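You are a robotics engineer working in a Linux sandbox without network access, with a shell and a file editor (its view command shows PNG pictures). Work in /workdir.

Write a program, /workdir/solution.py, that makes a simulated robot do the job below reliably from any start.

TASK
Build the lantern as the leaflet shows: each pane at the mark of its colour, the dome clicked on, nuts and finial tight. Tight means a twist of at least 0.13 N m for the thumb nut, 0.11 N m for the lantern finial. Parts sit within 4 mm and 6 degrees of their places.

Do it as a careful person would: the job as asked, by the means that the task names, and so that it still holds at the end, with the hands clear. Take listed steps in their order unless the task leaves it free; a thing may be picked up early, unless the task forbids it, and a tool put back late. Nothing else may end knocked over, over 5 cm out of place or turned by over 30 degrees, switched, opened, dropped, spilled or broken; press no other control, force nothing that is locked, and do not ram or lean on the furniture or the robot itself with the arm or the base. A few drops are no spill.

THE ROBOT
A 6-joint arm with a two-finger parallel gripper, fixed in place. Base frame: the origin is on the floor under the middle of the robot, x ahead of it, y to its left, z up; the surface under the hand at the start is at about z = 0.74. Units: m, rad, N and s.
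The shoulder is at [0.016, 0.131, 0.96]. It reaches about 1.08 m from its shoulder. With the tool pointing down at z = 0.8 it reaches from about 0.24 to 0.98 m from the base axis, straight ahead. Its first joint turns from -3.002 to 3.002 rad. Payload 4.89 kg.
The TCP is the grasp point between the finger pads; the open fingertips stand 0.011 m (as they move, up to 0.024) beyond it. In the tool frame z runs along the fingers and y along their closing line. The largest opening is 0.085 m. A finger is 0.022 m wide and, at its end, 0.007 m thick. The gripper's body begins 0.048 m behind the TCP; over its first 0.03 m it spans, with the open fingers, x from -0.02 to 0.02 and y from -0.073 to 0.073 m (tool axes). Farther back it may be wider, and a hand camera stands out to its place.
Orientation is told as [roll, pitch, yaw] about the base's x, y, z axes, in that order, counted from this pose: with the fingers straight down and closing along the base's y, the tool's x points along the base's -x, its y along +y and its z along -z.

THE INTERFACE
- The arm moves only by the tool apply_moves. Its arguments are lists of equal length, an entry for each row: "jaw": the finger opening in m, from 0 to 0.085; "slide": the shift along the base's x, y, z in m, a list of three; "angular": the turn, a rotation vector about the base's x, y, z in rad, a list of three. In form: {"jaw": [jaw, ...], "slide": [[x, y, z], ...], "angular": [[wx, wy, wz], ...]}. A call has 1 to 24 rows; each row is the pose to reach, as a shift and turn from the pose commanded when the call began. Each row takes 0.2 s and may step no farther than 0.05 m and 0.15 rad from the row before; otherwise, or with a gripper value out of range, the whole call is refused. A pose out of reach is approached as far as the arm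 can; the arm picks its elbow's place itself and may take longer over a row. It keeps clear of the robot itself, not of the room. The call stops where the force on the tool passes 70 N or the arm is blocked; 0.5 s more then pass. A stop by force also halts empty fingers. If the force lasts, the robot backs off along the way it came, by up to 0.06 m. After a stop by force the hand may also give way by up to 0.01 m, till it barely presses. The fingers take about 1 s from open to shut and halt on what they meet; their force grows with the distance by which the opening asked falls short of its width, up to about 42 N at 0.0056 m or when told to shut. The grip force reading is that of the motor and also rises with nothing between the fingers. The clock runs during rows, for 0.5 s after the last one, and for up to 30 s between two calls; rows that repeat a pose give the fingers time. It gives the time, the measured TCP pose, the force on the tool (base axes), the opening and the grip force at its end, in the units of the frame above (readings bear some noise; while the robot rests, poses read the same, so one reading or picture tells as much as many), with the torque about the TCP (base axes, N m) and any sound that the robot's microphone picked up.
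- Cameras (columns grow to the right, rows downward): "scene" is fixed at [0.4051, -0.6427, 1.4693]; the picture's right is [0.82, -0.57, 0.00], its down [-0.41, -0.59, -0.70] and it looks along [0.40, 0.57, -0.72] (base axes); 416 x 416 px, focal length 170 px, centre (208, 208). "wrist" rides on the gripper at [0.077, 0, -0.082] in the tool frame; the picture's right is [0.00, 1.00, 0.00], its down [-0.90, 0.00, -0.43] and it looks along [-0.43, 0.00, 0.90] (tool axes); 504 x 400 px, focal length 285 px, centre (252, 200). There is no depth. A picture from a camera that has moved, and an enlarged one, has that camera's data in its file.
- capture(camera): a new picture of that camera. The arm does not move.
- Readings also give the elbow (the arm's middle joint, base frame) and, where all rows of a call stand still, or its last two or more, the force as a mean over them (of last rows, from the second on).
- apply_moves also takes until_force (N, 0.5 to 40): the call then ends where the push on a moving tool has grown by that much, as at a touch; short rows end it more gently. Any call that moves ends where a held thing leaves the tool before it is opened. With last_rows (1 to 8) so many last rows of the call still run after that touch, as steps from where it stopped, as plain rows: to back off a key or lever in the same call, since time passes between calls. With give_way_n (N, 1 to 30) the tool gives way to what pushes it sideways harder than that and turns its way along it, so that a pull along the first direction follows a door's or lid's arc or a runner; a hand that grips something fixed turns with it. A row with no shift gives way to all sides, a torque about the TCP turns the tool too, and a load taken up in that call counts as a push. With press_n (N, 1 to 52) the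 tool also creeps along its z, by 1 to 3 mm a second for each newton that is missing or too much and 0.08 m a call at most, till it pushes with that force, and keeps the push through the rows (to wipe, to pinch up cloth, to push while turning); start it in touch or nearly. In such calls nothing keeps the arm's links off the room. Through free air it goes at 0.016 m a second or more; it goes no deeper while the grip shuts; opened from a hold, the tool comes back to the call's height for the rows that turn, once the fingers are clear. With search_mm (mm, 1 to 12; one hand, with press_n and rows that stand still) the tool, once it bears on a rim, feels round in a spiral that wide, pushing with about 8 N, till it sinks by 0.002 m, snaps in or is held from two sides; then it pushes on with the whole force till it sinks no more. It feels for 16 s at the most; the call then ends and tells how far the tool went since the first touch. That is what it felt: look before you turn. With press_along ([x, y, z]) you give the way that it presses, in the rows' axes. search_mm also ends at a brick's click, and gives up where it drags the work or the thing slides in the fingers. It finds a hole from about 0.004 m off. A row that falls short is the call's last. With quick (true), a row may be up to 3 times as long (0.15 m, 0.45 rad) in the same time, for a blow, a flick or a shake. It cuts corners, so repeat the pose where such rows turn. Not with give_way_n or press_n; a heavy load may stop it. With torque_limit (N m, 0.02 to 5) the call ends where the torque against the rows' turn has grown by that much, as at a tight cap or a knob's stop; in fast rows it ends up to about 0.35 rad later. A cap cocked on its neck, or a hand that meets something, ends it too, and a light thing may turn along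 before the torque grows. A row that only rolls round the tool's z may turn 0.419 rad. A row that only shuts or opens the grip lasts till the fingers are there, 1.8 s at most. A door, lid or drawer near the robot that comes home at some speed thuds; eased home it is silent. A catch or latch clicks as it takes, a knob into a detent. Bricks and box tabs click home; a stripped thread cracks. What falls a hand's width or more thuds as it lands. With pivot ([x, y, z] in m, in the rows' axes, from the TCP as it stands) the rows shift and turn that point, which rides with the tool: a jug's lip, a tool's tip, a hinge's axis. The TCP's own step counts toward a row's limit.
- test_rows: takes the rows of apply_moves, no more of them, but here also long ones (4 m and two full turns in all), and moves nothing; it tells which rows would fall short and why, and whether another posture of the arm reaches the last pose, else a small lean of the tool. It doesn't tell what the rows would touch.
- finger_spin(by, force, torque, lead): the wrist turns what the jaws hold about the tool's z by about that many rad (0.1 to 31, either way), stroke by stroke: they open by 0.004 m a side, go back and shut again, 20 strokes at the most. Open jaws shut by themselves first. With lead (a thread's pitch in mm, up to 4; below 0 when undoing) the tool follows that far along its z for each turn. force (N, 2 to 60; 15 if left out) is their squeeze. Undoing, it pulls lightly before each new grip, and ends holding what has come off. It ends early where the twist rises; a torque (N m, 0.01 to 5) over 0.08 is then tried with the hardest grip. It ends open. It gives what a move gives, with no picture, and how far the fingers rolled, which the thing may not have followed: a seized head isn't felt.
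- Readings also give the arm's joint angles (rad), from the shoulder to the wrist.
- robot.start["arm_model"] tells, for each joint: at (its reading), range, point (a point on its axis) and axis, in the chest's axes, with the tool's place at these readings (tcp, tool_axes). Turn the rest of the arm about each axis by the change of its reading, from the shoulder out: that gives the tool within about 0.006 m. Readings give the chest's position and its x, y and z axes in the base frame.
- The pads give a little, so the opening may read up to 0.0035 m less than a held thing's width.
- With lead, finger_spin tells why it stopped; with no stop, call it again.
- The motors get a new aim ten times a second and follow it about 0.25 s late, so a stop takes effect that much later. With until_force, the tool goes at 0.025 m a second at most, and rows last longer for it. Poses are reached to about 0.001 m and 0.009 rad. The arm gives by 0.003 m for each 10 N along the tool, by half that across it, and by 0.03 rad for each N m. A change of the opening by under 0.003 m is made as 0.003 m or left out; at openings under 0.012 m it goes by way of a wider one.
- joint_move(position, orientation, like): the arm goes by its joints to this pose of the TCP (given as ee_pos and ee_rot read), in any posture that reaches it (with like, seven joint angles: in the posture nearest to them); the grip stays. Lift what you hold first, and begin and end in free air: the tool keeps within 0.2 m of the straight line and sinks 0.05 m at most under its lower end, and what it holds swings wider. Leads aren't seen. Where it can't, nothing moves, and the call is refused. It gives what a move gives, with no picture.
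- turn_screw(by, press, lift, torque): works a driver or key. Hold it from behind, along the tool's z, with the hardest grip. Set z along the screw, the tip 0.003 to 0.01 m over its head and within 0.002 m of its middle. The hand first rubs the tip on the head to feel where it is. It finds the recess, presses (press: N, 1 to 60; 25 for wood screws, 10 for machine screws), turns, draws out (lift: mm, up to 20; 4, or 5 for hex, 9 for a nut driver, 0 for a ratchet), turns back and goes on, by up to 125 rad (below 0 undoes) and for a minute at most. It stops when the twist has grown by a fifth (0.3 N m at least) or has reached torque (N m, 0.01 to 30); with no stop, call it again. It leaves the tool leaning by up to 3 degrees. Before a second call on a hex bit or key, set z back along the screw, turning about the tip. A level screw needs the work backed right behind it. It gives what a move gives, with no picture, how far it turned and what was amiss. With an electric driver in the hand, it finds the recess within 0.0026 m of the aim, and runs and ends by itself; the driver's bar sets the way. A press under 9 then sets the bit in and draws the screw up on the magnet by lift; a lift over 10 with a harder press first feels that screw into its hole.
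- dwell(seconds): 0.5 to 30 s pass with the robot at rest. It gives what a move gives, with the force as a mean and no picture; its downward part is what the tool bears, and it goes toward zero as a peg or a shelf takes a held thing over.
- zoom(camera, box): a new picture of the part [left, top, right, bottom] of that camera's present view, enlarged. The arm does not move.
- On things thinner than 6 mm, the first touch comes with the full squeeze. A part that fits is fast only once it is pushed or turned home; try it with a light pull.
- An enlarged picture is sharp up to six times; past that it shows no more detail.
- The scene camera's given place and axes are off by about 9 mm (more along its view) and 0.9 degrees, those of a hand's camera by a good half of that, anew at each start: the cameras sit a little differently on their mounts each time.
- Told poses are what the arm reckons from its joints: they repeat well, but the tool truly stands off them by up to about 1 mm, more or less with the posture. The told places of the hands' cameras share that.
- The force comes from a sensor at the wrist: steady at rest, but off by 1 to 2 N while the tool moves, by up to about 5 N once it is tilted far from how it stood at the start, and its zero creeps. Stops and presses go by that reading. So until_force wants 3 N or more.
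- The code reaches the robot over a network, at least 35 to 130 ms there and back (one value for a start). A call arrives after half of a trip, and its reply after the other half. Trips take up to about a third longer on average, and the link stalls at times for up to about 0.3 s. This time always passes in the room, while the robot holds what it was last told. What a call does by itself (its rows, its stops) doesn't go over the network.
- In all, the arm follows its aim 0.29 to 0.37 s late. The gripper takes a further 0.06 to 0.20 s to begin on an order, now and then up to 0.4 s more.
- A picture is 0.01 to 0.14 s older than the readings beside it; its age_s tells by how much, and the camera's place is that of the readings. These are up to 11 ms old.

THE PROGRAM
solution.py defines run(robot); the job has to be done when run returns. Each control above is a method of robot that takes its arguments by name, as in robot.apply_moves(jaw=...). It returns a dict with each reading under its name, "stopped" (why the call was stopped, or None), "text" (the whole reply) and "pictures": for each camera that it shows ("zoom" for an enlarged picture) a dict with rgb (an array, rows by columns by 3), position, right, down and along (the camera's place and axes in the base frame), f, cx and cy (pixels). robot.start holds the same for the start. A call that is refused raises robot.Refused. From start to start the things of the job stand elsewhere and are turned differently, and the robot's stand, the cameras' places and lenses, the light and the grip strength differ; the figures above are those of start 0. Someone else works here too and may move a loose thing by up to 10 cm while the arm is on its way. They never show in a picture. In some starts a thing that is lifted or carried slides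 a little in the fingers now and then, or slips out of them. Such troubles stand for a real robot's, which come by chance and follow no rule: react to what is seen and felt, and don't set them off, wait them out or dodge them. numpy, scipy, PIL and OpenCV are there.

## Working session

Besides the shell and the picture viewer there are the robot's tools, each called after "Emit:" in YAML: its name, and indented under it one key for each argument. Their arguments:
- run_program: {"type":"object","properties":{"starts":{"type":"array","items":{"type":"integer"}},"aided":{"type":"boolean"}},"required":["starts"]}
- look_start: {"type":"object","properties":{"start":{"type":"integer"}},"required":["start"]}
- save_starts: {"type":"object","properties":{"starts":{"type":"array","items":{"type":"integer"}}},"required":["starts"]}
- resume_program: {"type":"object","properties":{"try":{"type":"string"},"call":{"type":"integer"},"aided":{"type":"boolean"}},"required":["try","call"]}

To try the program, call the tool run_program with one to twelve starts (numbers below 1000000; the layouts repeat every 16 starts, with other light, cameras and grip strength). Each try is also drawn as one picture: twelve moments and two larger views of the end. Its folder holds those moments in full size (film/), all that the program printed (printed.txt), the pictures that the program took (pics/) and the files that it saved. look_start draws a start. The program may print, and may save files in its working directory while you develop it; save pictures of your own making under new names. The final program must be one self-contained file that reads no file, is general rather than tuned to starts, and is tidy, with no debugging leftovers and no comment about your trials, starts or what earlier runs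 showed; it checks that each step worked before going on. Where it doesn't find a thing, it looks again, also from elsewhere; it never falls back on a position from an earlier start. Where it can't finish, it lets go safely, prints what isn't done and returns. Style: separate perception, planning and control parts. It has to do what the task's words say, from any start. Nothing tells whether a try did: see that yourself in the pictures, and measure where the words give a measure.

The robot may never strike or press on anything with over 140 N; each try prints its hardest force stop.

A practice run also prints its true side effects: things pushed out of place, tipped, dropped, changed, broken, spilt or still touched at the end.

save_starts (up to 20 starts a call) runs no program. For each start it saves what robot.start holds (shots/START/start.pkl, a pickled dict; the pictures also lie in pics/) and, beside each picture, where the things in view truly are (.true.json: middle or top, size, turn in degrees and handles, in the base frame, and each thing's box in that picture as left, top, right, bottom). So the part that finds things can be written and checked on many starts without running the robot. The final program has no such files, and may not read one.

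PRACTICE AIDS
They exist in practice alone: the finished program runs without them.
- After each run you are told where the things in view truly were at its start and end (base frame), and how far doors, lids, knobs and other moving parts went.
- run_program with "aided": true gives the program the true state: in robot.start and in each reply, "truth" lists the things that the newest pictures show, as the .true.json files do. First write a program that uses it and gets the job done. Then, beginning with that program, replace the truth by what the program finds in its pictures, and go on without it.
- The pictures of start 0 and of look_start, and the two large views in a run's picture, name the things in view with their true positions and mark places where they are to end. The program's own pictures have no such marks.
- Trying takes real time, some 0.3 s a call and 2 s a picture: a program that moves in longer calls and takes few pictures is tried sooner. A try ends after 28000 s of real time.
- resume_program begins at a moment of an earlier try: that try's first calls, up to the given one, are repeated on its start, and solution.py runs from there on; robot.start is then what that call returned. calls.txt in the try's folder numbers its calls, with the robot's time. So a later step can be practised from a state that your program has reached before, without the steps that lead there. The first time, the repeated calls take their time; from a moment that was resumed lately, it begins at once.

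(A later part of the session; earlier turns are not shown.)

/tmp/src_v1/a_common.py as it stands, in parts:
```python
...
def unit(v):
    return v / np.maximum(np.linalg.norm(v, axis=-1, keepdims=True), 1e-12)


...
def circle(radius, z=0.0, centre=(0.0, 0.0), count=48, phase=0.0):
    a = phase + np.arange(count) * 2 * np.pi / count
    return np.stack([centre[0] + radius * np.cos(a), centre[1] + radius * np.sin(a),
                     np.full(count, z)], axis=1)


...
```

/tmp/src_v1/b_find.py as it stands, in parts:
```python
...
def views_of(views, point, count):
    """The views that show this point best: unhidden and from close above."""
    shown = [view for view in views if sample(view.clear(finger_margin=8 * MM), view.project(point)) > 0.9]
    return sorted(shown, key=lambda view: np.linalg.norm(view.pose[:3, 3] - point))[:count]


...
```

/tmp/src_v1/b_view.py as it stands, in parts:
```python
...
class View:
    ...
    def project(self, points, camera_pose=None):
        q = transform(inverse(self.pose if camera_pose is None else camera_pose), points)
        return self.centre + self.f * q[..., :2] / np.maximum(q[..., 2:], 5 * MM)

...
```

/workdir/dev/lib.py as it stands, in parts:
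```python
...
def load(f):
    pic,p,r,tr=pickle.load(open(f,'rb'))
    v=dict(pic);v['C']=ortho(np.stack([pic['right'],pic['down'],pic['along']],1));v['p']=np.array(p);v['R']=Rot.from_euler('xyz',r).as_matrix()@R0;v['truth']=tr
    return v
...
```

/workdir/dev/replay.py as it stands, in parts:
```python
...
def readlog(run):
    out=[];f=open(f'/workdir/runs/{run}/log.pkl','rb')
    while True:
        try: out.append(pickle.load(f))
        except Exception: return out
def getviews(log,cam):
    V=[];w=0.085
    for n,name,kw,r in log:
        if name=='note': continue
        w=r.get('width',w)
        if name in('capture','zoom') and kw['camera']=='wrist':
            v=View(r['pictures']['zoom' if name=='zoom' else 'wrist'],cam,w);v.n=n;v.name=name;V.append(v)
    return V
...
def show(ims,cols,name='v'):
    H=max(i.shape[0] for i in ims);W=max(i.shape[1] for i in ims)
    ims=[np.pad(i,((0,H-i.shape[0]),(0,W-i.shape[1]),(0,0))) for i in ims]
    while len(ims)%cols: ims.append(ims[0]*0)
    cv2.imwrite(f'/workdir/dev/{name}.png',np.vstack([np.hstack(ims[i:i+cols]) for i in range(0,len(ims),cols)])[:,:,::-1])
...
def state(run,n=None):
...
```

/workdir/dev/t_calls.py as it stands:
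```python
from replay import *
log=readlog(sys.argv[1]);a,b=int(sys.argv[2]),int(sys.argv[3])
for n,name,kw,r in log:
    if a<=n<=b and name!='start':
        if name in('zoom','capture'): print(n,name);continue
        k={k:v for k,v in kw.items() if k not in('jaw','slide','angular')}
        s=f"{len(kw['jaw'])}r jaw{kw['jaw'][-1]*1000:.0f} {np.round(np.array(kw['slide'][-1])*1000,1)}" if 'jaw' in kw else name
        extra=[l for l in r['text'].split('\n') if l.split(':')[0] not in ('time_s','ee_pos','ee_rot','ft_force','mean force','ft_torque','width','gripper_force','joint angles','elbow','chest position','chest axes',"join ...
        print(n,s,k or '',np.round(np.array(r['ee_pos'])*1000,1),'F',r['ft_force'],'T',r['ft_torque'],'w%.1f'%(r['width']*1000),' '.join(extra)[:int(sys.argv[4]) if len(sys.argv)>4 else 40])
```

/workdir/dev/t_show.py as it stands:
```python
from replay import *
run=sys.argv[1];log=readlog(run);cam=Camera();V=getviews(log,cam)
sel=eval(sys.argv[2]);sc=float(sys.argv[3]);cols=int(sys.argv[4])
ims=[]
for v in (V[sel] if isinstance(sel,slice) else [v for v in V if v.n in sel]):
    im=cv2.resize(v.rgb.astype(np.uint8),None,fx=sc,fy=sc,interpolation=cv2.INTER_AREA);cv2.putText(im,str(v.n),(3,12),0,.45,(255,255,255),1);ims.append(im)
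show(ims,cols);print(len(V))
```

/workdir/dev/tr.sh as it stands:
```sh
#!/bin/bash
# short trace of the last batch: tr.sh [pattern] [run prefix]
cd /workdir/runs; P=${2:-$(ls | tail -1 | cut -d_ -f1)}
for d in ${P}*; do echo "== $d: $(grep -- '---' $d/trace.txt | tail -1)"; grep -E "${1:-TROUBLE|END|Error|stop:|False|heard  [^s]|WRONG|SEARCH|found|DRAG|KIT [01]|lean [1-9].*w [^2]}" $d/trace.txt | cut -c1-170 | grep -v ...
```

```bash
cd /workdir/dev; python3 t_calls.py 049_start96 54 82 120 | cut -c1-260; python3 t_show.py 049_start96 "[57,64,69,71,73,74,75,76,77,78,79,80]" 0.8 4
```

```text
54 zoom
55 2r jaw50 [0. 0. 0.]  [ 673.5  589.3 1065.4] F [-0.5, -0.4, 1.2] T [0.0, 0.01, 0.03] w50.6 
56 12r jaw50 [ 217.6 -239.6 -212.3]  [891.  350.  853.1] F [-0.3, 0.3, 0.7] T [-0.06, -0.04, 0.02] w50.6 
57 zoom
58 4r jaw50 [  1.2  -0.9 -11.5]  [891.9 349.1 841.7] F [0.1, 0.2, 0.1] T [-0.03, 0.04, 0.04] w50.6 
59 2r jaw50 [ 0.4  0.3 -0.4]  [892.9 349.4 841.5] F [0.2, 0.2, 0.5] T [-0.03, 0.04, 0.03] w50.6 
60 8r jaw50 [ -0.6   0.  -27.2] {'until_force': 6.0} [892.2 349.8 814.1] F [0.3, 0.0, 0.6] T [-0.02, 0.04, 0.04] w50.6 
61 4r jaw50 [ 0.1 -0.4  0.2]  [891.8 349.  814.5] F [0.1, -0.6, 0.5] T [0.07, 0.03, 0.03] w50.6 
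62 2r jaw50 [ 0.5  0.4 -0.2]  [892.3 349.7 814.1] F [-0.4, 0.1, 0.3] T [-0.03, -0.06, 0.03] w50.6 
63 2r jaw0 [0. 0. 0.]  [892.3 349.7 814.2] F [-0.5, -0.1, 0.4] T [-0.01, -0.08, 0.03] w30.7 
64 zoom
65 5r jaw0 [ 0.  0. 15.]  [892.5 349.8 829. ] F [-0.3, 0.2, -1.4] T [-0.06, -0.03, 0.01] w30.7 
66 16r jaw0 [-171.    10.2   38.3]  [874.3 341.8 948.9] F [-0.2, -0.1, 0.5] T [-0.01, -0.02, 0.02] w0.0 stopped in row 5: the held thing left the tool; the commanded pose is now the measured one
67 5r jaw0 [-11.2  -4.7  51.2]  [863.6 336.9 999.7] F [0.2, -0.2, 0.6] T [0.02, 0.06, 0.03] w0.0 
68 13r jaw0 [ 25.1 -16.6 -69.6]  [888.5 320.4 930.7] F [1.7, 0.1, 1.0] T [-0.09, 0.24, 0.15] w0.0 
69 zoom
70 22r jaw0 [-12.7  53.   -0.5]  [875.3 373.7 929.8] F [-2.0, 0.7, 0.2] T [-0.09, -0.28, 0.07] w0.0 
71 zoom
72 6r jaw0 [-3.1 -1.4 70.2]  [ 872.9  371.5 1000. ] F [-2.0, 0.1, 0.5] T [0.0, -0.27, 0.05] w0.0 
73 19r jaw0 [-29.3 -82.8 131.7]  [ 843.   289.  1131.6] F [-0.1, -0.3, 0.2] T [0.05, 0.01, 0.03] w0.0 
74 zoom
75 10r jaw0 [-28.2  37.8   0.1]  [ 815.   327.3 1131.7] F [-0.7, -0.1, 0.8] T [-0.01, -0.08, 0.03] w0.0 
76 zoom
77 10r jaw0 [-68.2  93.6 -26.5]  [ 747.   420.7 1105.8] F [-1.8, -0.5, 0.8] T [0.11, -0.23, 0.09] w0.0 
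78 zoom
79 19r jaw0 [-292.2 -564.8   34.4]  [ 453.9 -143.9 1139.8] F [0.7, 0.7, 0.7] T [-0.11, 0.09, 0.03] w0.0 
80 capture
81 8r jaw0 [ 19.3 216.5   0.5]  [ 473.6   72.3 1140.6] F [0.1, -0.3, 0.0] T [0.01, 0.02, 0.02] w0.0 
82 capture
75
```

View /workdir/runs/049_start96/film.png

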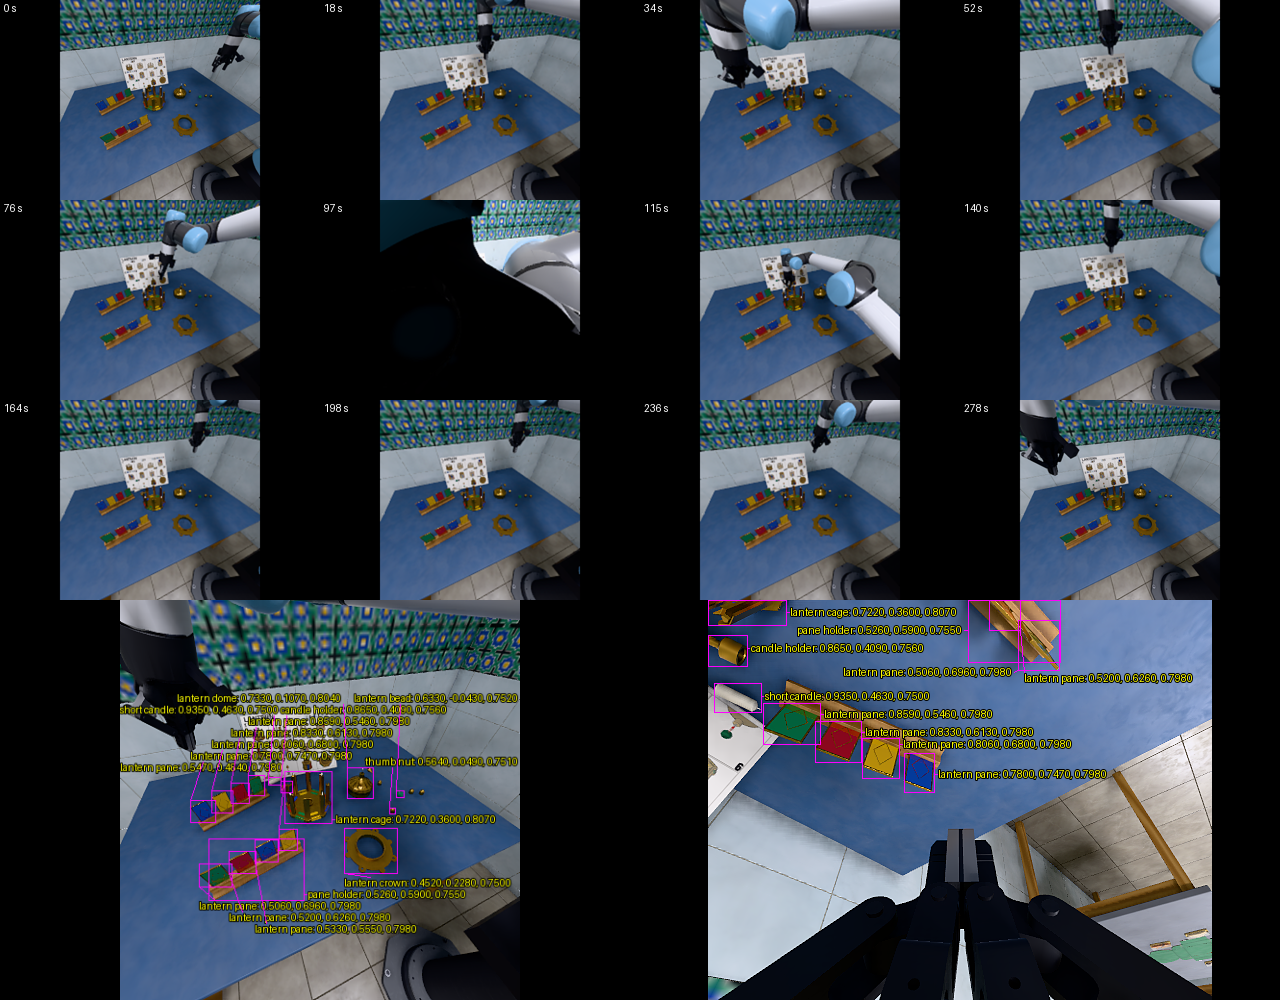

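View /workdir/dev/v.png

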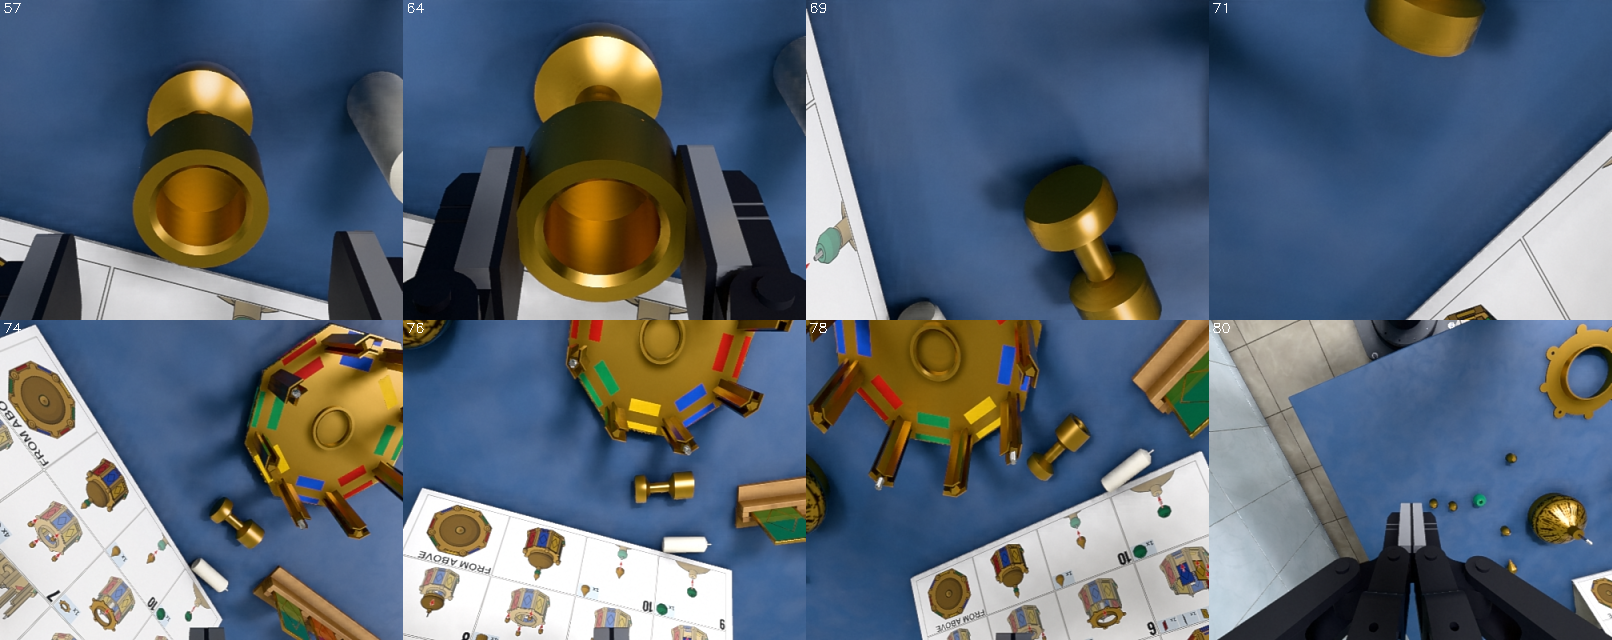

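```bash
cd /workdir; dev/tr.sh "TROUBLE|END|Error|WRONG|SEARCH|found|DRAG|heard  [^s]|spin" 049 40 | cut -c1-150 | head -150
```

```text
== 049_start101: [457] --- t=1424 [(18, 'finial')]
[341]   spin True 3.543 0.0299 the twist at the wrist rose to the torque asked for [516.9  87.9 895.3] [0.08, -0.02, 0.0]
[364]   spin True 4.102 0.0288 the twist at the wrist rose to the torque asked for [612.7  24.7 893.2] [0.06, -0.01, 0.03]
[385]   spin True 3.857 0.031 the twist at the wrist rose to the torque asked for [675.9 120.3 893.2] [-0.07, -0.07, 0.03]
[408]   spin True 4.887 0.0299 the twist at the wrist rose to the torque asked for [580.7 183.5 893.2] [0.09, 0.11, 0.01]
[503]   spin True 3.543 0.036 the twist at the wrist rose to the torque asked for [ 596.1  104.1 1015.9] [0.03, -0.13, 0.03]
[507] END
== 049_start103: [438] --- t=1396 [(18, 'finial')]
[323]   spin True 3.543 0.0289 the twist at the wrist rose to the torque asked for [684.2  60.6 893.8] [-0.06, 0.1, 0.0]
[346]   spin True 4.241 0.0289 the twist at the wrist rose to the torque asked for [576.   98.8 895.1] [-0.03, 0.06, -0.02]
[368]   spin True 3.543 0.0289 the twist at the wrist rose to the torque asked for [536.8  -9.3 893. ] [0.0, 0.04, -0.02]
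[389]   spin True 3.543 0.0289 the twist at the wrist rose to the torque asked for [645.4 -48.  894.2] [0.03, 0.02, -0.02]
[478]   spin True 4.084 0.0357 the twist at the wrist rose to the torque asked for [ 611.6   26.1 1016.3] [-0.02, 0.04, -0.02]
[482] END
== 049_start105: [481] --- t=1466 [(18, 'finial')]
[364]   spin True 3.56 0.0301 the twist at the wrist rose to the torque asked for [671.8 441.5 892.8] [0.03, 0.07, 0.02]
[386]   spin True 4.259 0.0288 the twist at the wrist rose to the torque asked for [619.2 339.5 894.6] [0.02, 0.07, 0.02]
[409]   spin True 4.695 0.0301 the twist at the wrist rose to the torque asked for [721.2 286.4 893.7] [0.07, 0.11, -0.01]
[432]   spin True 3.91 0.0301 the twist at the wrist rose to the torque asked for [773.8 388.6 893.8] [0.05, 0.07, 0.01]
[522]   spin True 3.875 0.0355 the twist at the wrist rose to the torque asked for [ 696.7  364.2 1012.8] [0.06, 0.09, 0.03]
[526] END
== 049_start107: [488] --- t=1512 [(18, 'finial')]
[375]   spin True 3.508 0.0291 the twist at the wrist rose to the torque asked for [616.3 462.9 896. ] [-0.06, 0.05, -0.03]
[397]   spin True 4.416 0.0291 the twist at the wrist rose to the torque asked for [557.2 364.2 895.6] [-0.14, 0.09, -0.02]
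[419]   spin True 3.159 0.0291 the twist at the wrist rose to the torque asked for [655.6 305.  895.1] [-0.12, 0.13, 0.0]
[441]   spin True 4.259 0.0291 the twist at the wrist rose to the torque asked for [714.5 403.6 893.8] [-0.21, 0.12, -0.01]
[548]   spin True 3.526 0.0353 the twist at the wrist rose to the torque asked for [ 636.8  385.  1015.5] [-0.17, 0.26, 0.02]
[552] END
== 049_start108: [499] --- t=1520 [(18, 'finial')]
[205] TROUBLE a part slipped out of the fingers
[212]   SEARCH blue pane
[237]   found blue pane [0.091 0.893 0.747] upright True
[369]   spin True 4.171 0.03 the twist at the wrist rose to the torque asked for [373.8 636.2 895. ] [-0.19, 0.07, -0.03]
[391]   spin True 4.643 0.0288 the twist at the wrist rose to the torque asked for [272.7 580.6 894.4] [-0.09, 0.21, -0.02]
[414]   spin True 4.049 0.0293 the twist at the wrist rose to the torque asked for [327.1 480.1 895.6] [-0.08, 0.11, -0.01]
[437]   spin True 4.032 0.03 the twist at the wrist rose to the torque asked for [428.1 534.5 895.8] [-0.27, 0.17, -0.04]
[447]   SEARCH dome
[454]   found dome [0.51  0.681 0.74 ] upright True
[539]   spin True 3.508 0.0348 the twist at the wrist rose to the torque asked for [ 350.5  557.  1014.8] [-0.28, 0.1, -0.03]
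[543] END
== 049_start111: [600] --- t=1693 [(18, 'finial')]
[60]   DRAG cage [-28.6 -18.3   0. ] 45.0
[375]   DRAG rack [-27.  -29.5   0. ] 0.0
[474]   spin True 2.269 0.0289 the twist at the wrist rose to the torque asked for [702.9 507.9 892.8] [-0.07, -0.07, -0.01]
[496]   spin True 4.084 0.0293 the twist at the wrist rose to the torque asked for [660.2 401.2 894.6] [-0.11, 0.0, -0.02]
[516]   spin True 4.677 0.0289 the twist at the wrist rose to the torque asked for [766.4 358.5 893.8] [0.02, -0.06, -0.02]
[525]   SEARCH thumb nut
[534]   found thumb nut [0.642 0.168 0.74 ] upright True
[553]   spin True 4.224 0.0289 the twist at the wrist rose to the torque asked for [808.9 465.7 894.5] [0.0, -0.05, 0.0]
[639]   spin True 3.997 0.0348 the twist at the wrist rose to the torque asked for [ 733.5  432.8 1013.7] [-0.12, -0.02, -0.01]
[643] END
== 049_start96: [54] --- t=100 [(1, 'candle holder')]
[66] TROUBLE a part slipped out of the fingers
[71]   SEARCH candle holder
[100] TROUBLE the candle holder is nowhere to be seen
[122] TROUBLE no candle holder is to be seen
[144] TROUBLE no candle holder is to be seen
[166] TROUBLE no candle holder is to be seen
[167] END
== 049_start99: [507] --- t=1497 [(18, 'finial')]
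[389]   spin True 3.368 0.03 the twist at the wrist rose to the torque asked for [581.1 435.  891.7] [0.0, 0.03, 0.0]
[412]   spin True 4.241 0.03 the twist at the wrist rose to the torque asked for [507.7 347.5 893.4] [-0.04, 0.1, -0.02]
[435]   spin True 3.543 0.03 the twist at the wrist rose to the torque asked for [594.8 273.2 891.1] [0.02, 0.06, -0.01]
[458]   spin True 4.084 0.0293 the twist at the wrist rose to the torque asked for [669.5 360.6 895.5] [0.0, 0.0, -0.01]
[544]   spin True 3.543 0.0347 the twist at the wrist rose to the torque asked for [ 589.5  354.9 1013.2] [0.06, -0.02, -0.03]
[548] END
```

```bash
cd /workdir/runs; for d in *; do if [ -f $d/trace.txt ]; then n=$(grep -c "slipped" $d/trace.txt); if [ $n -gt 0 ]; then echo "== $d $n"; grep -B3 "slipped" $d/trace.txt | grep -E "grasp|---|slipped" | cut -c1-90 | head -12; fi; fi; done 2>/dev/null | head -120; ls | wc -l; df -h /workdir | tail -1
```

```text
== 022_start20 2
[211] TROUBLE a part slipped out of the fingers
<run_path>.Trouble: a part slipped out of the fingers
== 023_start19 2
[231]   grasp blue pane [0.577 0.523 0.748] lean 0 w 4
[241] TROUBLE a part slipped out of the fingers
[329]   grasp red pane [0.678 0.653 0.749] lean 0 w 4
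[339] TROUBLE a part slipped out of the fingers
== 023_start27 1
[425] TROUBLE a part slipped out of the fingers
== 032_start55 3
[163]   grasp red pane [0.596 0.369 0.748] lean 0 w 4
[173] TROUBLE a part slipped out of the fingers
[319] TROUBLE a part slipped out of the fingers
[383] TROUBLE a part slipped out of the fingers
== 033_start55 4
[105]   grasp blue pane [0.573 0.301 0.748] lean 0 w 4
[113] TROUBLE the blue pane slipped out of the fingers
[201]   grasp red pane [0.341 0.438 0.742] lean 60 w 52
[211] TROUBLE a part slipped out of the fingers
[225]   grasp red pane [0.424 0.421 0.742] lean 60 w 52
[235] TROUBLE a part slipped out of the fingers
[237] --- t=473 []
[244] TROUBLE the red pane slipped out of the fingers
== 041_start86 1
[276]   grasp blue pane [0.452 0.532 0.748] lean 0 w 4
[285] TROUBLE a part slipped out of the fingers
== 041_start93 3
[136]   grasp yellow pane [0.501 0.497 0.747] lean 0 w 4
[144] TROUBLE a part slipped out of the fingers
[148]   grasp yellow pane [0.501 0.498 0.747] lean 0 w 4
[158] TROUBLE a part slipped out of the fingers
[265]   grasp red pane [0.602 0.603 0.747] lean 0 w 4
[274] TROUBLE a part slipped out of the fingers
== 042_start93 2
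[265]   grasp red pane [0.602 0.603 0.747] lean 0 w 4
[274] TROUBLE a part slipped out of the fingers
[300]   grasp blue pane [0.602 0.747 0.747] lean 15 w 4
[309] TROUBLE a part slipped out of the fingers
== 045_start93 2
[438] TROUBLE a part slipped out of the fingers
[444] TROUBLE the red pane slipped out of the fingers
== 046_start93 4
[377] --- t=724 []
[377]   grasp red pane [0.501 0.498 0.747] lean 0 w 4
[384] TROUBLE the red pane slipped out of the fingers
[395]   grasp red pane [0.5   0.498 0.747] lean 0 w 4
[404] TROUBLE the red pane slipped out of the fingers
[415]   grasp red pane [0.5   0.498 0.747] lean 0 w 4
[424] TROUBLE the red pane slipped out of the fingers
[424] FAILED the red pane slipped out of the fingers
== 047_start93 2
[648]   grasp red pane [0.476 0.494 0.747] lean 0 w 4
[658] TROUBLE a part slipped out of the fingers
<run_path>.Trouble: a part slipped out of the fingers
== 049_start108 1
[197] --- t=360 [(7, 'pane 5')]
[197]   grasp blue pane [0.09  0.893 0.748] lean 0 w 4
[205] TROUBLE a part slipped out of the fingers
== 049_start96 1
[54]   grasp candle holder [0.891 0.35  0.74 ] lean 0 w 32
[66] TROUBLE a part slipped out of the fingers
99
/dev/vda        252G  7.1G   75G   9% /
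```

```bash
cd /workdir/dev; cat > t30.py <<'EOF'
from replay import *
for run in "022_start20 023_start19 023_start27 032_start55 033_start55 041_start86 041_start93 042_start93 045_start93 047_start93 049_start108 049_start96".split():
    try: log=[e for e in readlog(run) if e[1] not in('note','start')]
    except Exception as e: print(run,'nolog');continue
    for i,(n,name,kw,r) in enumerate(log):
        if 'left the tool' in (r.get('stopped') or ''):
            j=i-1
            while j>0 and not ('jaw' in log[j][2] and log[j][2]['jaw'][-1]==0 and any('jaw' in log[k][2] and log[k][2]['jaw'][-1]>0 for k in [j-1])): j-=1
            g=log[j][3]
            print(run,n,'calls since grip',i-j,'dt %.1f'%(r['time_s']-g['time_s']),'moved',np.round((np.array(r['ee_pos'])-g['ee_pos'])*1000),'w %.1f'%(g['width']*1000),r['stopped'][:18],'of',len(kw['jaw']), r['text'].partition('heard:')[2].partition('\n')[0])
EOF
python3 t30.py; cat x8.py nospin.py trace.py | cut -c1-200
```

```text
022_start20 211 calls since grip 2 dt 1.5 moved [ 0.  0. 34.] w 4.0 stopped in row 6:  of 6 
023_start19 241 calls since grip 1 dt 1.6 moved [-0.  1. 35.] w 4.1 stopped in row 6:  of 6 
023_start19 339 calls since grip 1 dt 1.6 moved [ 0.  1. 35.] w 4.1 stopped in row 6:  of 6 
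023_start27 425 calls since grip 3 dt 3.8 moved [ 15.  41. 160.] w 19.1 stopped in row 8:  of 24  thud
032_start55 173 calls since grip 1 dt 1.8 moved [ 0. -0. 34.] w 4.2 stopped in row 6:  of 6 
032_start55 319 calls since grip 3 dt 3.9 moved [ 19.  15. 160.] w 19.4 stopped in row 7:  of 22  thud
032_start55 383 calls since grip 3 dt 4.0 moved [ 11.  19. 159.] w 19.4 stopped in row 7:  of 24  thud
033_start55 211 calls since grip 2 dt 4.2 moved [ 80. -13.  75.] w 52.1 stopped in row 8:  of 16 
033_start55 235 calls since grip 2 dt 3.1 moved [14. -3. 40.] w 52.1 stopped in row 4:  of 16 
041_start86 285 calls since grip 1 dt 1.6 moved [ 0.  0. 34.] w 4.0 stopped in row 6:  of 6 
041_start93 144 calls since grip 1 dt 1.8 moved [-0. -0. 34.] w 4.1 stopped in row 6:  of 6 
041_start93 158 calls since grip 1 dt 1.7 moved [ 0. -0. 35.] w 4.1 stopped in row 6:  of 6 
041_start93 274 calls since grip 1 dt 1.8 moved [ 0.  0. 34.] w 4.1 stopped in row 6:  of 6 
042_start93 274 calls since grip 1 dt 1.7 moved [-0. -0. 34.] w 4.1 stopped in row 6:  of 6 
042_start93 309 calls since grip 1 dt 1.6 moved [ 0. -1. 34.] w 4.1 stopped in row 6:  of 6 
045_start93 438 calls since grip 27 dt 55.1 moved [ 17. 183.  94.] w 51.9 stopped in row 4:  of 4 
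047_start93 658 calls since grip 1 dt 1.8 moved [ 0. -0. 34.] w 4.1 stopped in row 6:  of 6 
049_start108 205 calls since grip 1 dt 1.7 moved [ 0. -0. 34.] w 4.1 stopped in row 6:  of 6 
049_start96 66 calls since grip 3 dt 3.7 moved [-18.  -8. 135.] w 30.7 stopped in row 5:  of 16 

def _true_pane(p):
    c = [t for t in _T['now'] if t['name'].endswith('pane')]
    return [(t['centre'], t['tilt'], t['yaw']) for t in sorted(c, key=lambda t: np.linalg.norm(t['centre'] - p))[:1]]
def _drops(worker, colour, trials):
    scene, hand = worker.scene, worker.hand
    for along, across, up, tilt, yaw in trials:
        _save(worker, f'drop {along, across, up, tilt, yaw}')
        persist(worker, lambda w: w.fetch(next_part(w, PANE, colour))); pane = scene.held
        at = hand.pose @ scene.hold
        to = at @ pose(np.array([across, along, up]) * MM, rotation([tilt * DEG, 0, yaw * DEG]))
        to = shifted(to, UP * max(0, at[2, 3] - Thing(PANE, to).vertices[:, 2].min()))
        hand.go(shifted(hand.pose, (to[2, 3] - at[2, 3]) * UP)); hand.go(to @ inverse(scene.hold), 0.02)
        hand.set_jaw(0.03); hand.go(shifted(hand.pose, 0.06 * UP)); hand.set_jaw(0.0)
        def again(w):
            p = next_part(w, PANE, colour); w.fetch(p); w.set_down()
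        try:
            try: worker.recover()
            except Trouble: pass
            _p('  TRUE', _true_pane(pane.middle), 'belief', pane.middle.round(3), round(lean_of(pane.pose) / DEG))
            persist(worker, again, 3); _p('RECOVERED')
        except Trouble as e:
            _p('FAILED', e); _save(worker, 'failed'); return
def run(robot):
    worker = _resumed(robot, '047_start93', 351)
    _drops(worker, 'red', [(0, 7, 0, 0, 0), (10, -15, 0, 0, 15), (0, 0, 10, 0, 30), (0, 25, 0, 0, 5)])
    _save(worker, 'end')

def _no_spin(self, stud, torque):
    if self.hand.catch == "pop": _p('POPPED; clicked again:', self.click_dome())
Worker.tighten = _no_spin
_confirm = Worker.confirm
Worker.confirm = lambda w, thing, place: None if thing.shape in (NUT, FINIAL) else _confirm(w, thing, place)
_LOG = open('trace.txt', 'w')
def _p(*a): print(f'[{_N[0]}]', *a, file=_LOG, flush=True)
def _mm(v): return np.round(np.asarray(v) * 1000, 1)
def _d(a, b): return f'{_mm(b[:3,3]-a[:3,3])} r{np.round(np.degrees(rotation_vector(b[:3,:3]@a[:3,:3].T)),1)}'
def _save(w, label):
    import gzip
    _pk.dump(_state(w), gzip.open(f'state_{_N[0]}.pkl', 'wb', 1)); _p(f'--- t={w.hand.reply["time_s"]:.0f} {label}')
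_wrap(None, 'persist', before=lambda w, step, *a: _save(w, str([(k, n) for k, (n, f) in enumerate(STEPS) if f is step])))
_wrap(Worker, 'get_bearings', after=lambda r, w: _p('KIT', len(w.scene.things) - 5, 'of 20'))
_wrap(None, 'fit_thing', after=lambda r, views, t, *a: _p('  refit', t, _d(t.pose, r.pose), f'{r.share:.2f} {r.count}'))
_wrap(None, 'fit_in_hand', after=lambda r, v, s, hold, *a: _p('  hold', s.name, _d(hold, inverse(v.tool) @ r.pose), f'{r.share:.2f} {r.count} w{v.opening*1000:.1f}'))
_wrap(None, 'choose_grasp', after=lambda r, o, t, *a: r and (t.colour or t.shape is not PANE) and _p('  grasp', t, t.position.round(3), f'lean {r.lean/DEG:.0f} w {r.width*1000:.0f}'))
_wrap(Worker, 'lower', after=lambda r, w, *a, **k: _p('  lower', _mm(r), w.hand.force))
def _stop(r, h, *a, **k):
    if r and 'changed by as much' not in r: _p('    stop:', r[:90], h.force)
    if h.heard: _p('    heard', h.heard)
_wrap(Hand, 'call', after=_stop)
_init = Trouble.__init__
def _ti(s, *a): _p('TROUBLE', *a); _init(s, *a)
Trouble.__init__ = _ti
_FIT = open('fits.pkl', 'wb')
def _fit(name, r, view): _pk.dump((_N[0], name, r.pose, dict(view.camera.__dict__)), _FIT); _FIT.flush()
_wrap(None, 'fit_thing', after=lambda r, views, t, *a: _fit(t.shape.name, r, views[0]))
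_wrap(None, 'fit_in_hand', after=lambda r, v, s, *a: _fit(s.name, r, v))
def _truth_hold(r, w, **k):
    th = w.scene.held; key = {'candle': 'short candle'}.get(th.shape.name, th.shape.name)
    mid = transform(w.hand.pose @ w.scene.hold, th.shape.height / 2 * UP)
    c = [t for t in _T.get('now', []) if t['name'].endswith(key)]
    if c:
        t = min(c, key=lambda t: np.linalg.norm(t['centre'] - mid))
        _p('     true-held', _mm(w.hand.pose[:3, :3].T @ (t['centre'] - mid)), 'tilt', t['tilt'], 'yaw', round(wrap(t['yaw'] * DEG - bearing((w.hand.pose @ w.scene.hold)[:3, 0]), np.pi / 2) / DEG, 1))
_wrap(Worker, 'check_hold', after=_truth_hold)

_wrap(Scene, 'shows', after=lambda r, s, t, v: _p('  shows', t, r))
_wrap(Hand, 'spin', after=lambda r, h, *a: _p('  spin', r[1], r[0], h.width, h.reply['stopped'], _mm(h.pose[:3, 3]), h.reply['ft_torque']))
_wrap(Hand, 'press', after=lambda r, h, *a, **k: _p('  press', a, h.catch, _mm(h.pose[:3, 3]), h.force))
Hand.force = property(lambda h: np.array(h.reply.get('mean force', h.reply['ft_force'])))

def _truth_all(r, w, *a):
    for t in w.scene.things:
        if t.shape is STUD: continue
        key = {'candle': 'short candle', 'rack': 'pane holder'}.get(t.shape.name, t.shape.name)
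        c = [q for q in _T.get('all', {}).values() if q['name'].endswith(key)]
        if c and min(np.linalg.norm((q['centre'] - t.middle)[:2]) for q in c) > 0.006: _p('  WRONG', t, t.middle.round(3))
_wrap(Worker, 'get_bearings', after=_truth_all)
_wrap(Worker, 'search', before=lambda w, t: _p('  SEARCH', t), after=lambda r, w, t: _p('  found', t, t.position.round(3), 'upright', t.upright))
_wrap(None, 'choose_pinch', after=lambda r, k, s, t, shift: _p('  DRAG', t, _mm(shift), r and r.lean / DEG))
_wrap(Worker, 'close_on', after=lambda r, w, t, g: t.shape in (CAGE, RACK) and _p('  post width', w.hand.width))
```

```bash
cd /workdir; ls shots | tr '\n' ' '; python3 - <<'EOF'
import json,glob
for s in (0,1):
    f=glob.glob(f'/workdir/shots/{s}/**/*scene*.true.json',recursive=True)[0]
    d=json.load(open(f))
    d=d if isinstance(d,list) else d.get('things',d)
    print([t['name'] for t in d])
    for t in d:
        if 'leaf' in t['name'] or 'sheet' in t['name'] or 'candle' in t['name']: print(t)
EOF
cat src/c_kin.py; cat dev/rec.py dev/tail.py | cut -c1-200
```

```text
0 1 10 11 12 13 14 15 2 3 4 5 6 7 8 9 ['lantern cage', 'lantern pane', 'lantern pane', 'lantern pane', 'lantern pane', 'lantern pane', 'lantern pane', 'lantern pane', 'candle holder', 'short candle', 'lantern crown', 'lantern bead', 'thumb nut', 'thumb nut', 'lantern dome', 'lantern finial']
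{'name': 'candle holder', 'centre': [0.892, 0.349, 0.774], 'size': [0.033, 0.033, 0.068], 'yaw': 17.0, 'tilt': 0, 'foot_top_z': [0.74, 0.808], 'box': [183, 163, 189, 173]}
{'name': 'short candle', 'centre': [0.875, 0.405, 0.769], 'size': [0.02, 0.02, 0.058], 'yaw': -165.0, 'tilt': 0, 'foot_top_z': [0.74, 0.798]}
['lantern cage', 'lantern pane', 'lantern pane', 'lantern pane', 'lantern pane', 'lantern pane', 'lantern pane', 'lantern pane', 'lantern pane', 'candle holder', 'short candle', 'lantern crown', 'lantern bead', 'thumb nut', 'thumb nut', 'thumb nut']
{'name': 'candle holder', 'centre': [0.812, 0.513, 0.774], 'size': [0.033, 0.033, 0.068], 'yaw': 178.0, 'tilt': 0, 'foot_top_z': [0.74, 0.808], 'box': [238, 212, 243, 222]}
{'name': 'short candle', 'centre': [0.798, 0.36, 0.769], 'size': [0.02, 0.02, 0.058], 'yaw': -21.0, 'tilt': 0, 'foot_top_z': [0.74, 0.798], 'box': [248, 223, 252, 233]}
# ======================================================================
# Planning
# ======================================================================

class Kinematics:
    """Where the arm's links lie for a pose of the tool, in its starting posture."""

    STRETCH_MARGIN = 4 * MM
    ROLL_MARGIN = 0.15

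    def __init__(self, start):
        model = start["arm_model"]
        points = np.array(model["point"]) + start["chest position"]
        across, tool_z = np.array(model["axis"][1]), np.array(model["axis"][6])

        def span(v, without):
            return np.linalg.norm(v - (v @ without) * without)

        self.shoulder = points[0]
        self.upper_arm = span(points[3] - points[1], across)
        self.forearm = span(points[4] - points[3], across)
        self.side = (points[6] - points[0]) @ across
        self.wrist = span(points[6] - points[5], tool_z)
        self.tool = (np.array(model["tcp"]) + start["chest position"] - points[5]) @ tool_z
        self.roll_limit = model["range"][6][1]

    def polar(self, point):
        offset = np.asarray(point)[:2] - self.shoulder[:2]
        return np.linalg.norm(offset), bearing(offset)

    def at_polar(self, radius, angle, z):
        return self.shoulder * [1, 1, 0] + radius * level(angle) + z * UP

    def heading(self, point):
        """The bearing of the arm's plane when the wrist is above this point."""
        radius, angle = self.polar(point)
        return angle - np.arcsin(min(self.side / radius, 1.0))

    def links(self, tool):
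        """Returns the stretch from shoulder to wrist, the roll of the last joint,
        and the elbow and three wrist joints as points."""
        along = tool[:3, 2]
        hand_root = tool[:3, 3] - self.tool * along
        across = level(self.heading(hand_root) + np.pi / 2)
        outward = unit(np.cross(along, across))
        bend = hand_root - self.wrist * outward
        forearm_end = bend - self.side * across
        line = forearm_end - self.shoulder
        stretch = np.linalg.norm(line)
        part = (stretch ** 2 + self.upper_arm ** 2 - self.forearm ** 2) / (2 * stretch)
        rise = np.sqrt(max(self.upper_arm ** 2 - part ** 2, 0.0))
        elbow = self.shoulder + (part * line + rise * np.cross(line, across)) / stretch
        roll = np.arctan2(-outward @ tool[:3, 1], -outward @ tool[:3, 0])
        return stretch, roll, np.array([elbow, forearm_end, bend, hand_root])

    def spare_reach(self, tool):
        return self.upper_arm + self.forearm - self.STRETCH_MARGIN - self.links(tool)[0]

    def reaches(self, tool, care=1.0):
        """Whether the arm reaches a pose; care scales the margins that it keeps to its limits."""
        stretch, roll, joints = self.links(tool)
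        meets_stand = any(self.polar(joint)[0] < 0.17 + 0.02 * care and joint[2] < self.shoulder[2] + 0.1
                          for joint in joints[1:])
        return (0.16 < stretch <= self.upper_arm + self.forearm - care * self.STRETCH_MARGIN
                and abs(roll) < self.roll_limit - care * self.ROLL_MARGIN
                and self.polar(tool[:3, 3])[0] > 0.21 + 0.01 * care and not meets_stand)

    def is_near(self, point):
        """Whether the fingers reach from straight above what stands at this point."""
        return self.spare_reach(pose(point + 0.15 * UP, FINGERS_DOWN)) > 0

    def drawn_in(self, tool, spare=0.0):
        """The pose, brought towards the arm's base as far as its reach demands."""
        inward = -level(self.polar(tool[:3, 3])[1])
        for _ in range(8):
            lack = spare - self.spare_reach(tool)
            if lack <= 0:
                break
            tool = shifted(tool, inward * (lack + 0.2 * MM))
        return tool

    def between(self, a, b, count):
        """Poses from a to b, round the arm's base, turning as the last joint allows."""
        def coordinates(p):
            swing = rotation_between(-UP, p[:3, 2])
            yaw = bearing(-(rotation(-swing) @ p[:3, 0]))
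            return np.r_[self.polar(p[:3, 3]), p[2, 3], wrap(yaw - self.heading(p[:3, 3])), swing]

        poses = []
        for c in np.linspace(coordinates(a), coordinates(b), count):
            point = self.at_polar(*c[:3])
            poses.append(pose(point, rotation(c[4:]) @ tool_axes(self.heading(point) + c[3])))
        return poses




import pickle as _pk, time as _tm, os as _os, traceback as _tb
np.set_printoptions(precision=4, suppress=True, linewidth=170)
_N = [0]; _T = {}
class _Rec:
    def __init__(s, robot):
        s._r = robot; s.start = robot.start; s.Refused = robot.Refused
        s._f = open('log.pkl', 'wb'); s._put('start', {}, robot.start)
    def _put(s, name, kw, r):
        _pk.dump((_N[0], name, kw, r), s._f); s._f.flush()
        if r.get('truth'): _T['now'] = r['truth']; _T.setdefault('all', {}).update({(t['name'], tuple(t['centre'])): t for t in r['truth']})
    def __getattr__(s, name):
        fn = getattr(s._r, name)
        def call(**kw):
            r = fn(**kw); _N[0] += 1; s._put(name, kw, r); return r
        return call
_SH = {s.name: s for s in (STUD, CAGE, CROWN, RACK, PANE, HOLDER, CANDLE, NUT, BEAD, FINIAL, DOME)}
def _state(w):
    sc = w.scene; ix = lambda t: None if t is None else sc.things.index(t)
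    fl = None if sc.floor is None else dict(sc.floor.__dict__)
    return dict(things=[(t.shape.name, t.pose, t.colour, ix(t.seat)) for t in sc.things], held=ix(sc.held), hold=sc.hold,
                height=sc.height, floor=fl, camera=dict(w.camera.__dict__), bias=w.hand.bias, jaw=w.hand.jaw, catch=w.hand.catch, reply=w.hand.reply, n=_N[0], grasp=w.grasp and dict(w.grasp.__dict__))
def _restore(w, d):
    sc = w.scene; sc.things = [Thing(_SH[n], p, c) for n, p, c, _ in d['things']]
    for t, e in zip(sc.things, d['things']): t.seat = None if e[3] is None else sc.things[e[3]]
    sc.held = None if d['held'] is None else sc.things[d['held']]; sc.hold = d['hold']; sc.height = d['height']
    sc.floor = FloorMap([], sc.height); sc.floor.__dict__.update(d['floor'] or {}); w.camera.__dict__.update(d['camera'])
    for k in ('walls', 'leaflet', 'top', 'inside', 'covered'): sc.floor.__dict__.pop(k, None)
    w.grasp = d.get('grasp') and Grasp(**{k: v for k, v in d['grasp'].items() if k != 'play'})
    w.hand.catch = d.get('catch'); w.hand.bias = d['bias']; w.hand.jaw = d['jaw']; w.hand.read(d['reply']); _N[0] = d['n']
def _save(w, label):
    import gzip
    _pk.dump(_state(w), gzip.open(f'state_{_N[0]}.pkl', 'wb', 1)); print(f'--- [{_N[0]}] t={w.hand.reply["time_s"]:.0f} {label}')
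def _resumed(robot, run, n):
    import gzip
    first = _pk.load(open(f'/workdir/runs/{run}/log.pkl', 'rb'))[3]; robot.start = first
    robot._f.seek(0); robot._f.truncate(); robot._put('start', {}, first)
    w = Worker(robot); _restore(w, _pk.load(gzip.open(f'/workdir/runs/{run}/state_{n}.pkl'))); return w
def _wrap(cls, name, before=None, after=None):
    holder = cls if cls is not None else None
    fn = getattr(cls, name) if cls is not None else globals()[name]
    def f(*a, **k):
        if before: before(*a, **k)
        r = fn(*a, **k)
        if after: after(r, *a, **k)
        return r
    setattr(cls, name, f) if cls is not None else globals().__setitem__(name, f)
_run = run
def run(robot):
    try: _run(_Rec(robot)); _p('END')
    except Exception: _p(''.join(l for l in _tb.format_exc().splitlines(True) if not l.startswith('    '))[-700:]); print('exception')
```

```bash
cd /workdir/dev; cat > t31.py <<'EOF'
from replay import *
ims=[]
for run in sys.argv[1:]:
    log=readlog(run); ns=sorted(int(f.split('_')[-1][:-4]) for f in glob.glob(f'/workdir/runs/{run}/state_*.pkl'))
    cam,sc=state(run,ns[1]); V=[v for v in getviews(log,cam) if v.n<ns[1]]
    sc.floor.__dict__.pop('leaflet',None); L=sc.floor.leaflet
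    foot=L[L[:,2]<sc.height+0.001]; front=foot[np.argsort(np.linalg.norm(foot[:,:2],axis=1))[:1]][0]
    v=views_of([v for v in V if v.name=='capture'],foot.mean(axis=0)-0.1*unit(foot.mean(axis=0)*[1,1,0]),1)[0]
    im=cv2.resize(v.rgb,None,fx=2,fy=2,interpolation=cv2.INTER_CUBIC)
    for p in v.project(foot): cv2.circle(im,tuple((p*2-.5).round().astype(int).tolist()),1,(255,0,0),-1)
    c=(v.project(foot).mean(axis=0)*2).astype(int); x0=np.clip(c[0]-400,0,208); y0=np.clip(c[1]-260,0,500)
    ims.append(im[y0:y0+300,x0:x0+800])
show(ims,2)
EOF
python3 t31.py 049_start96 049_start99 049_start101 049_start103 049_start105 049_start107
```

```text
(no output)
```

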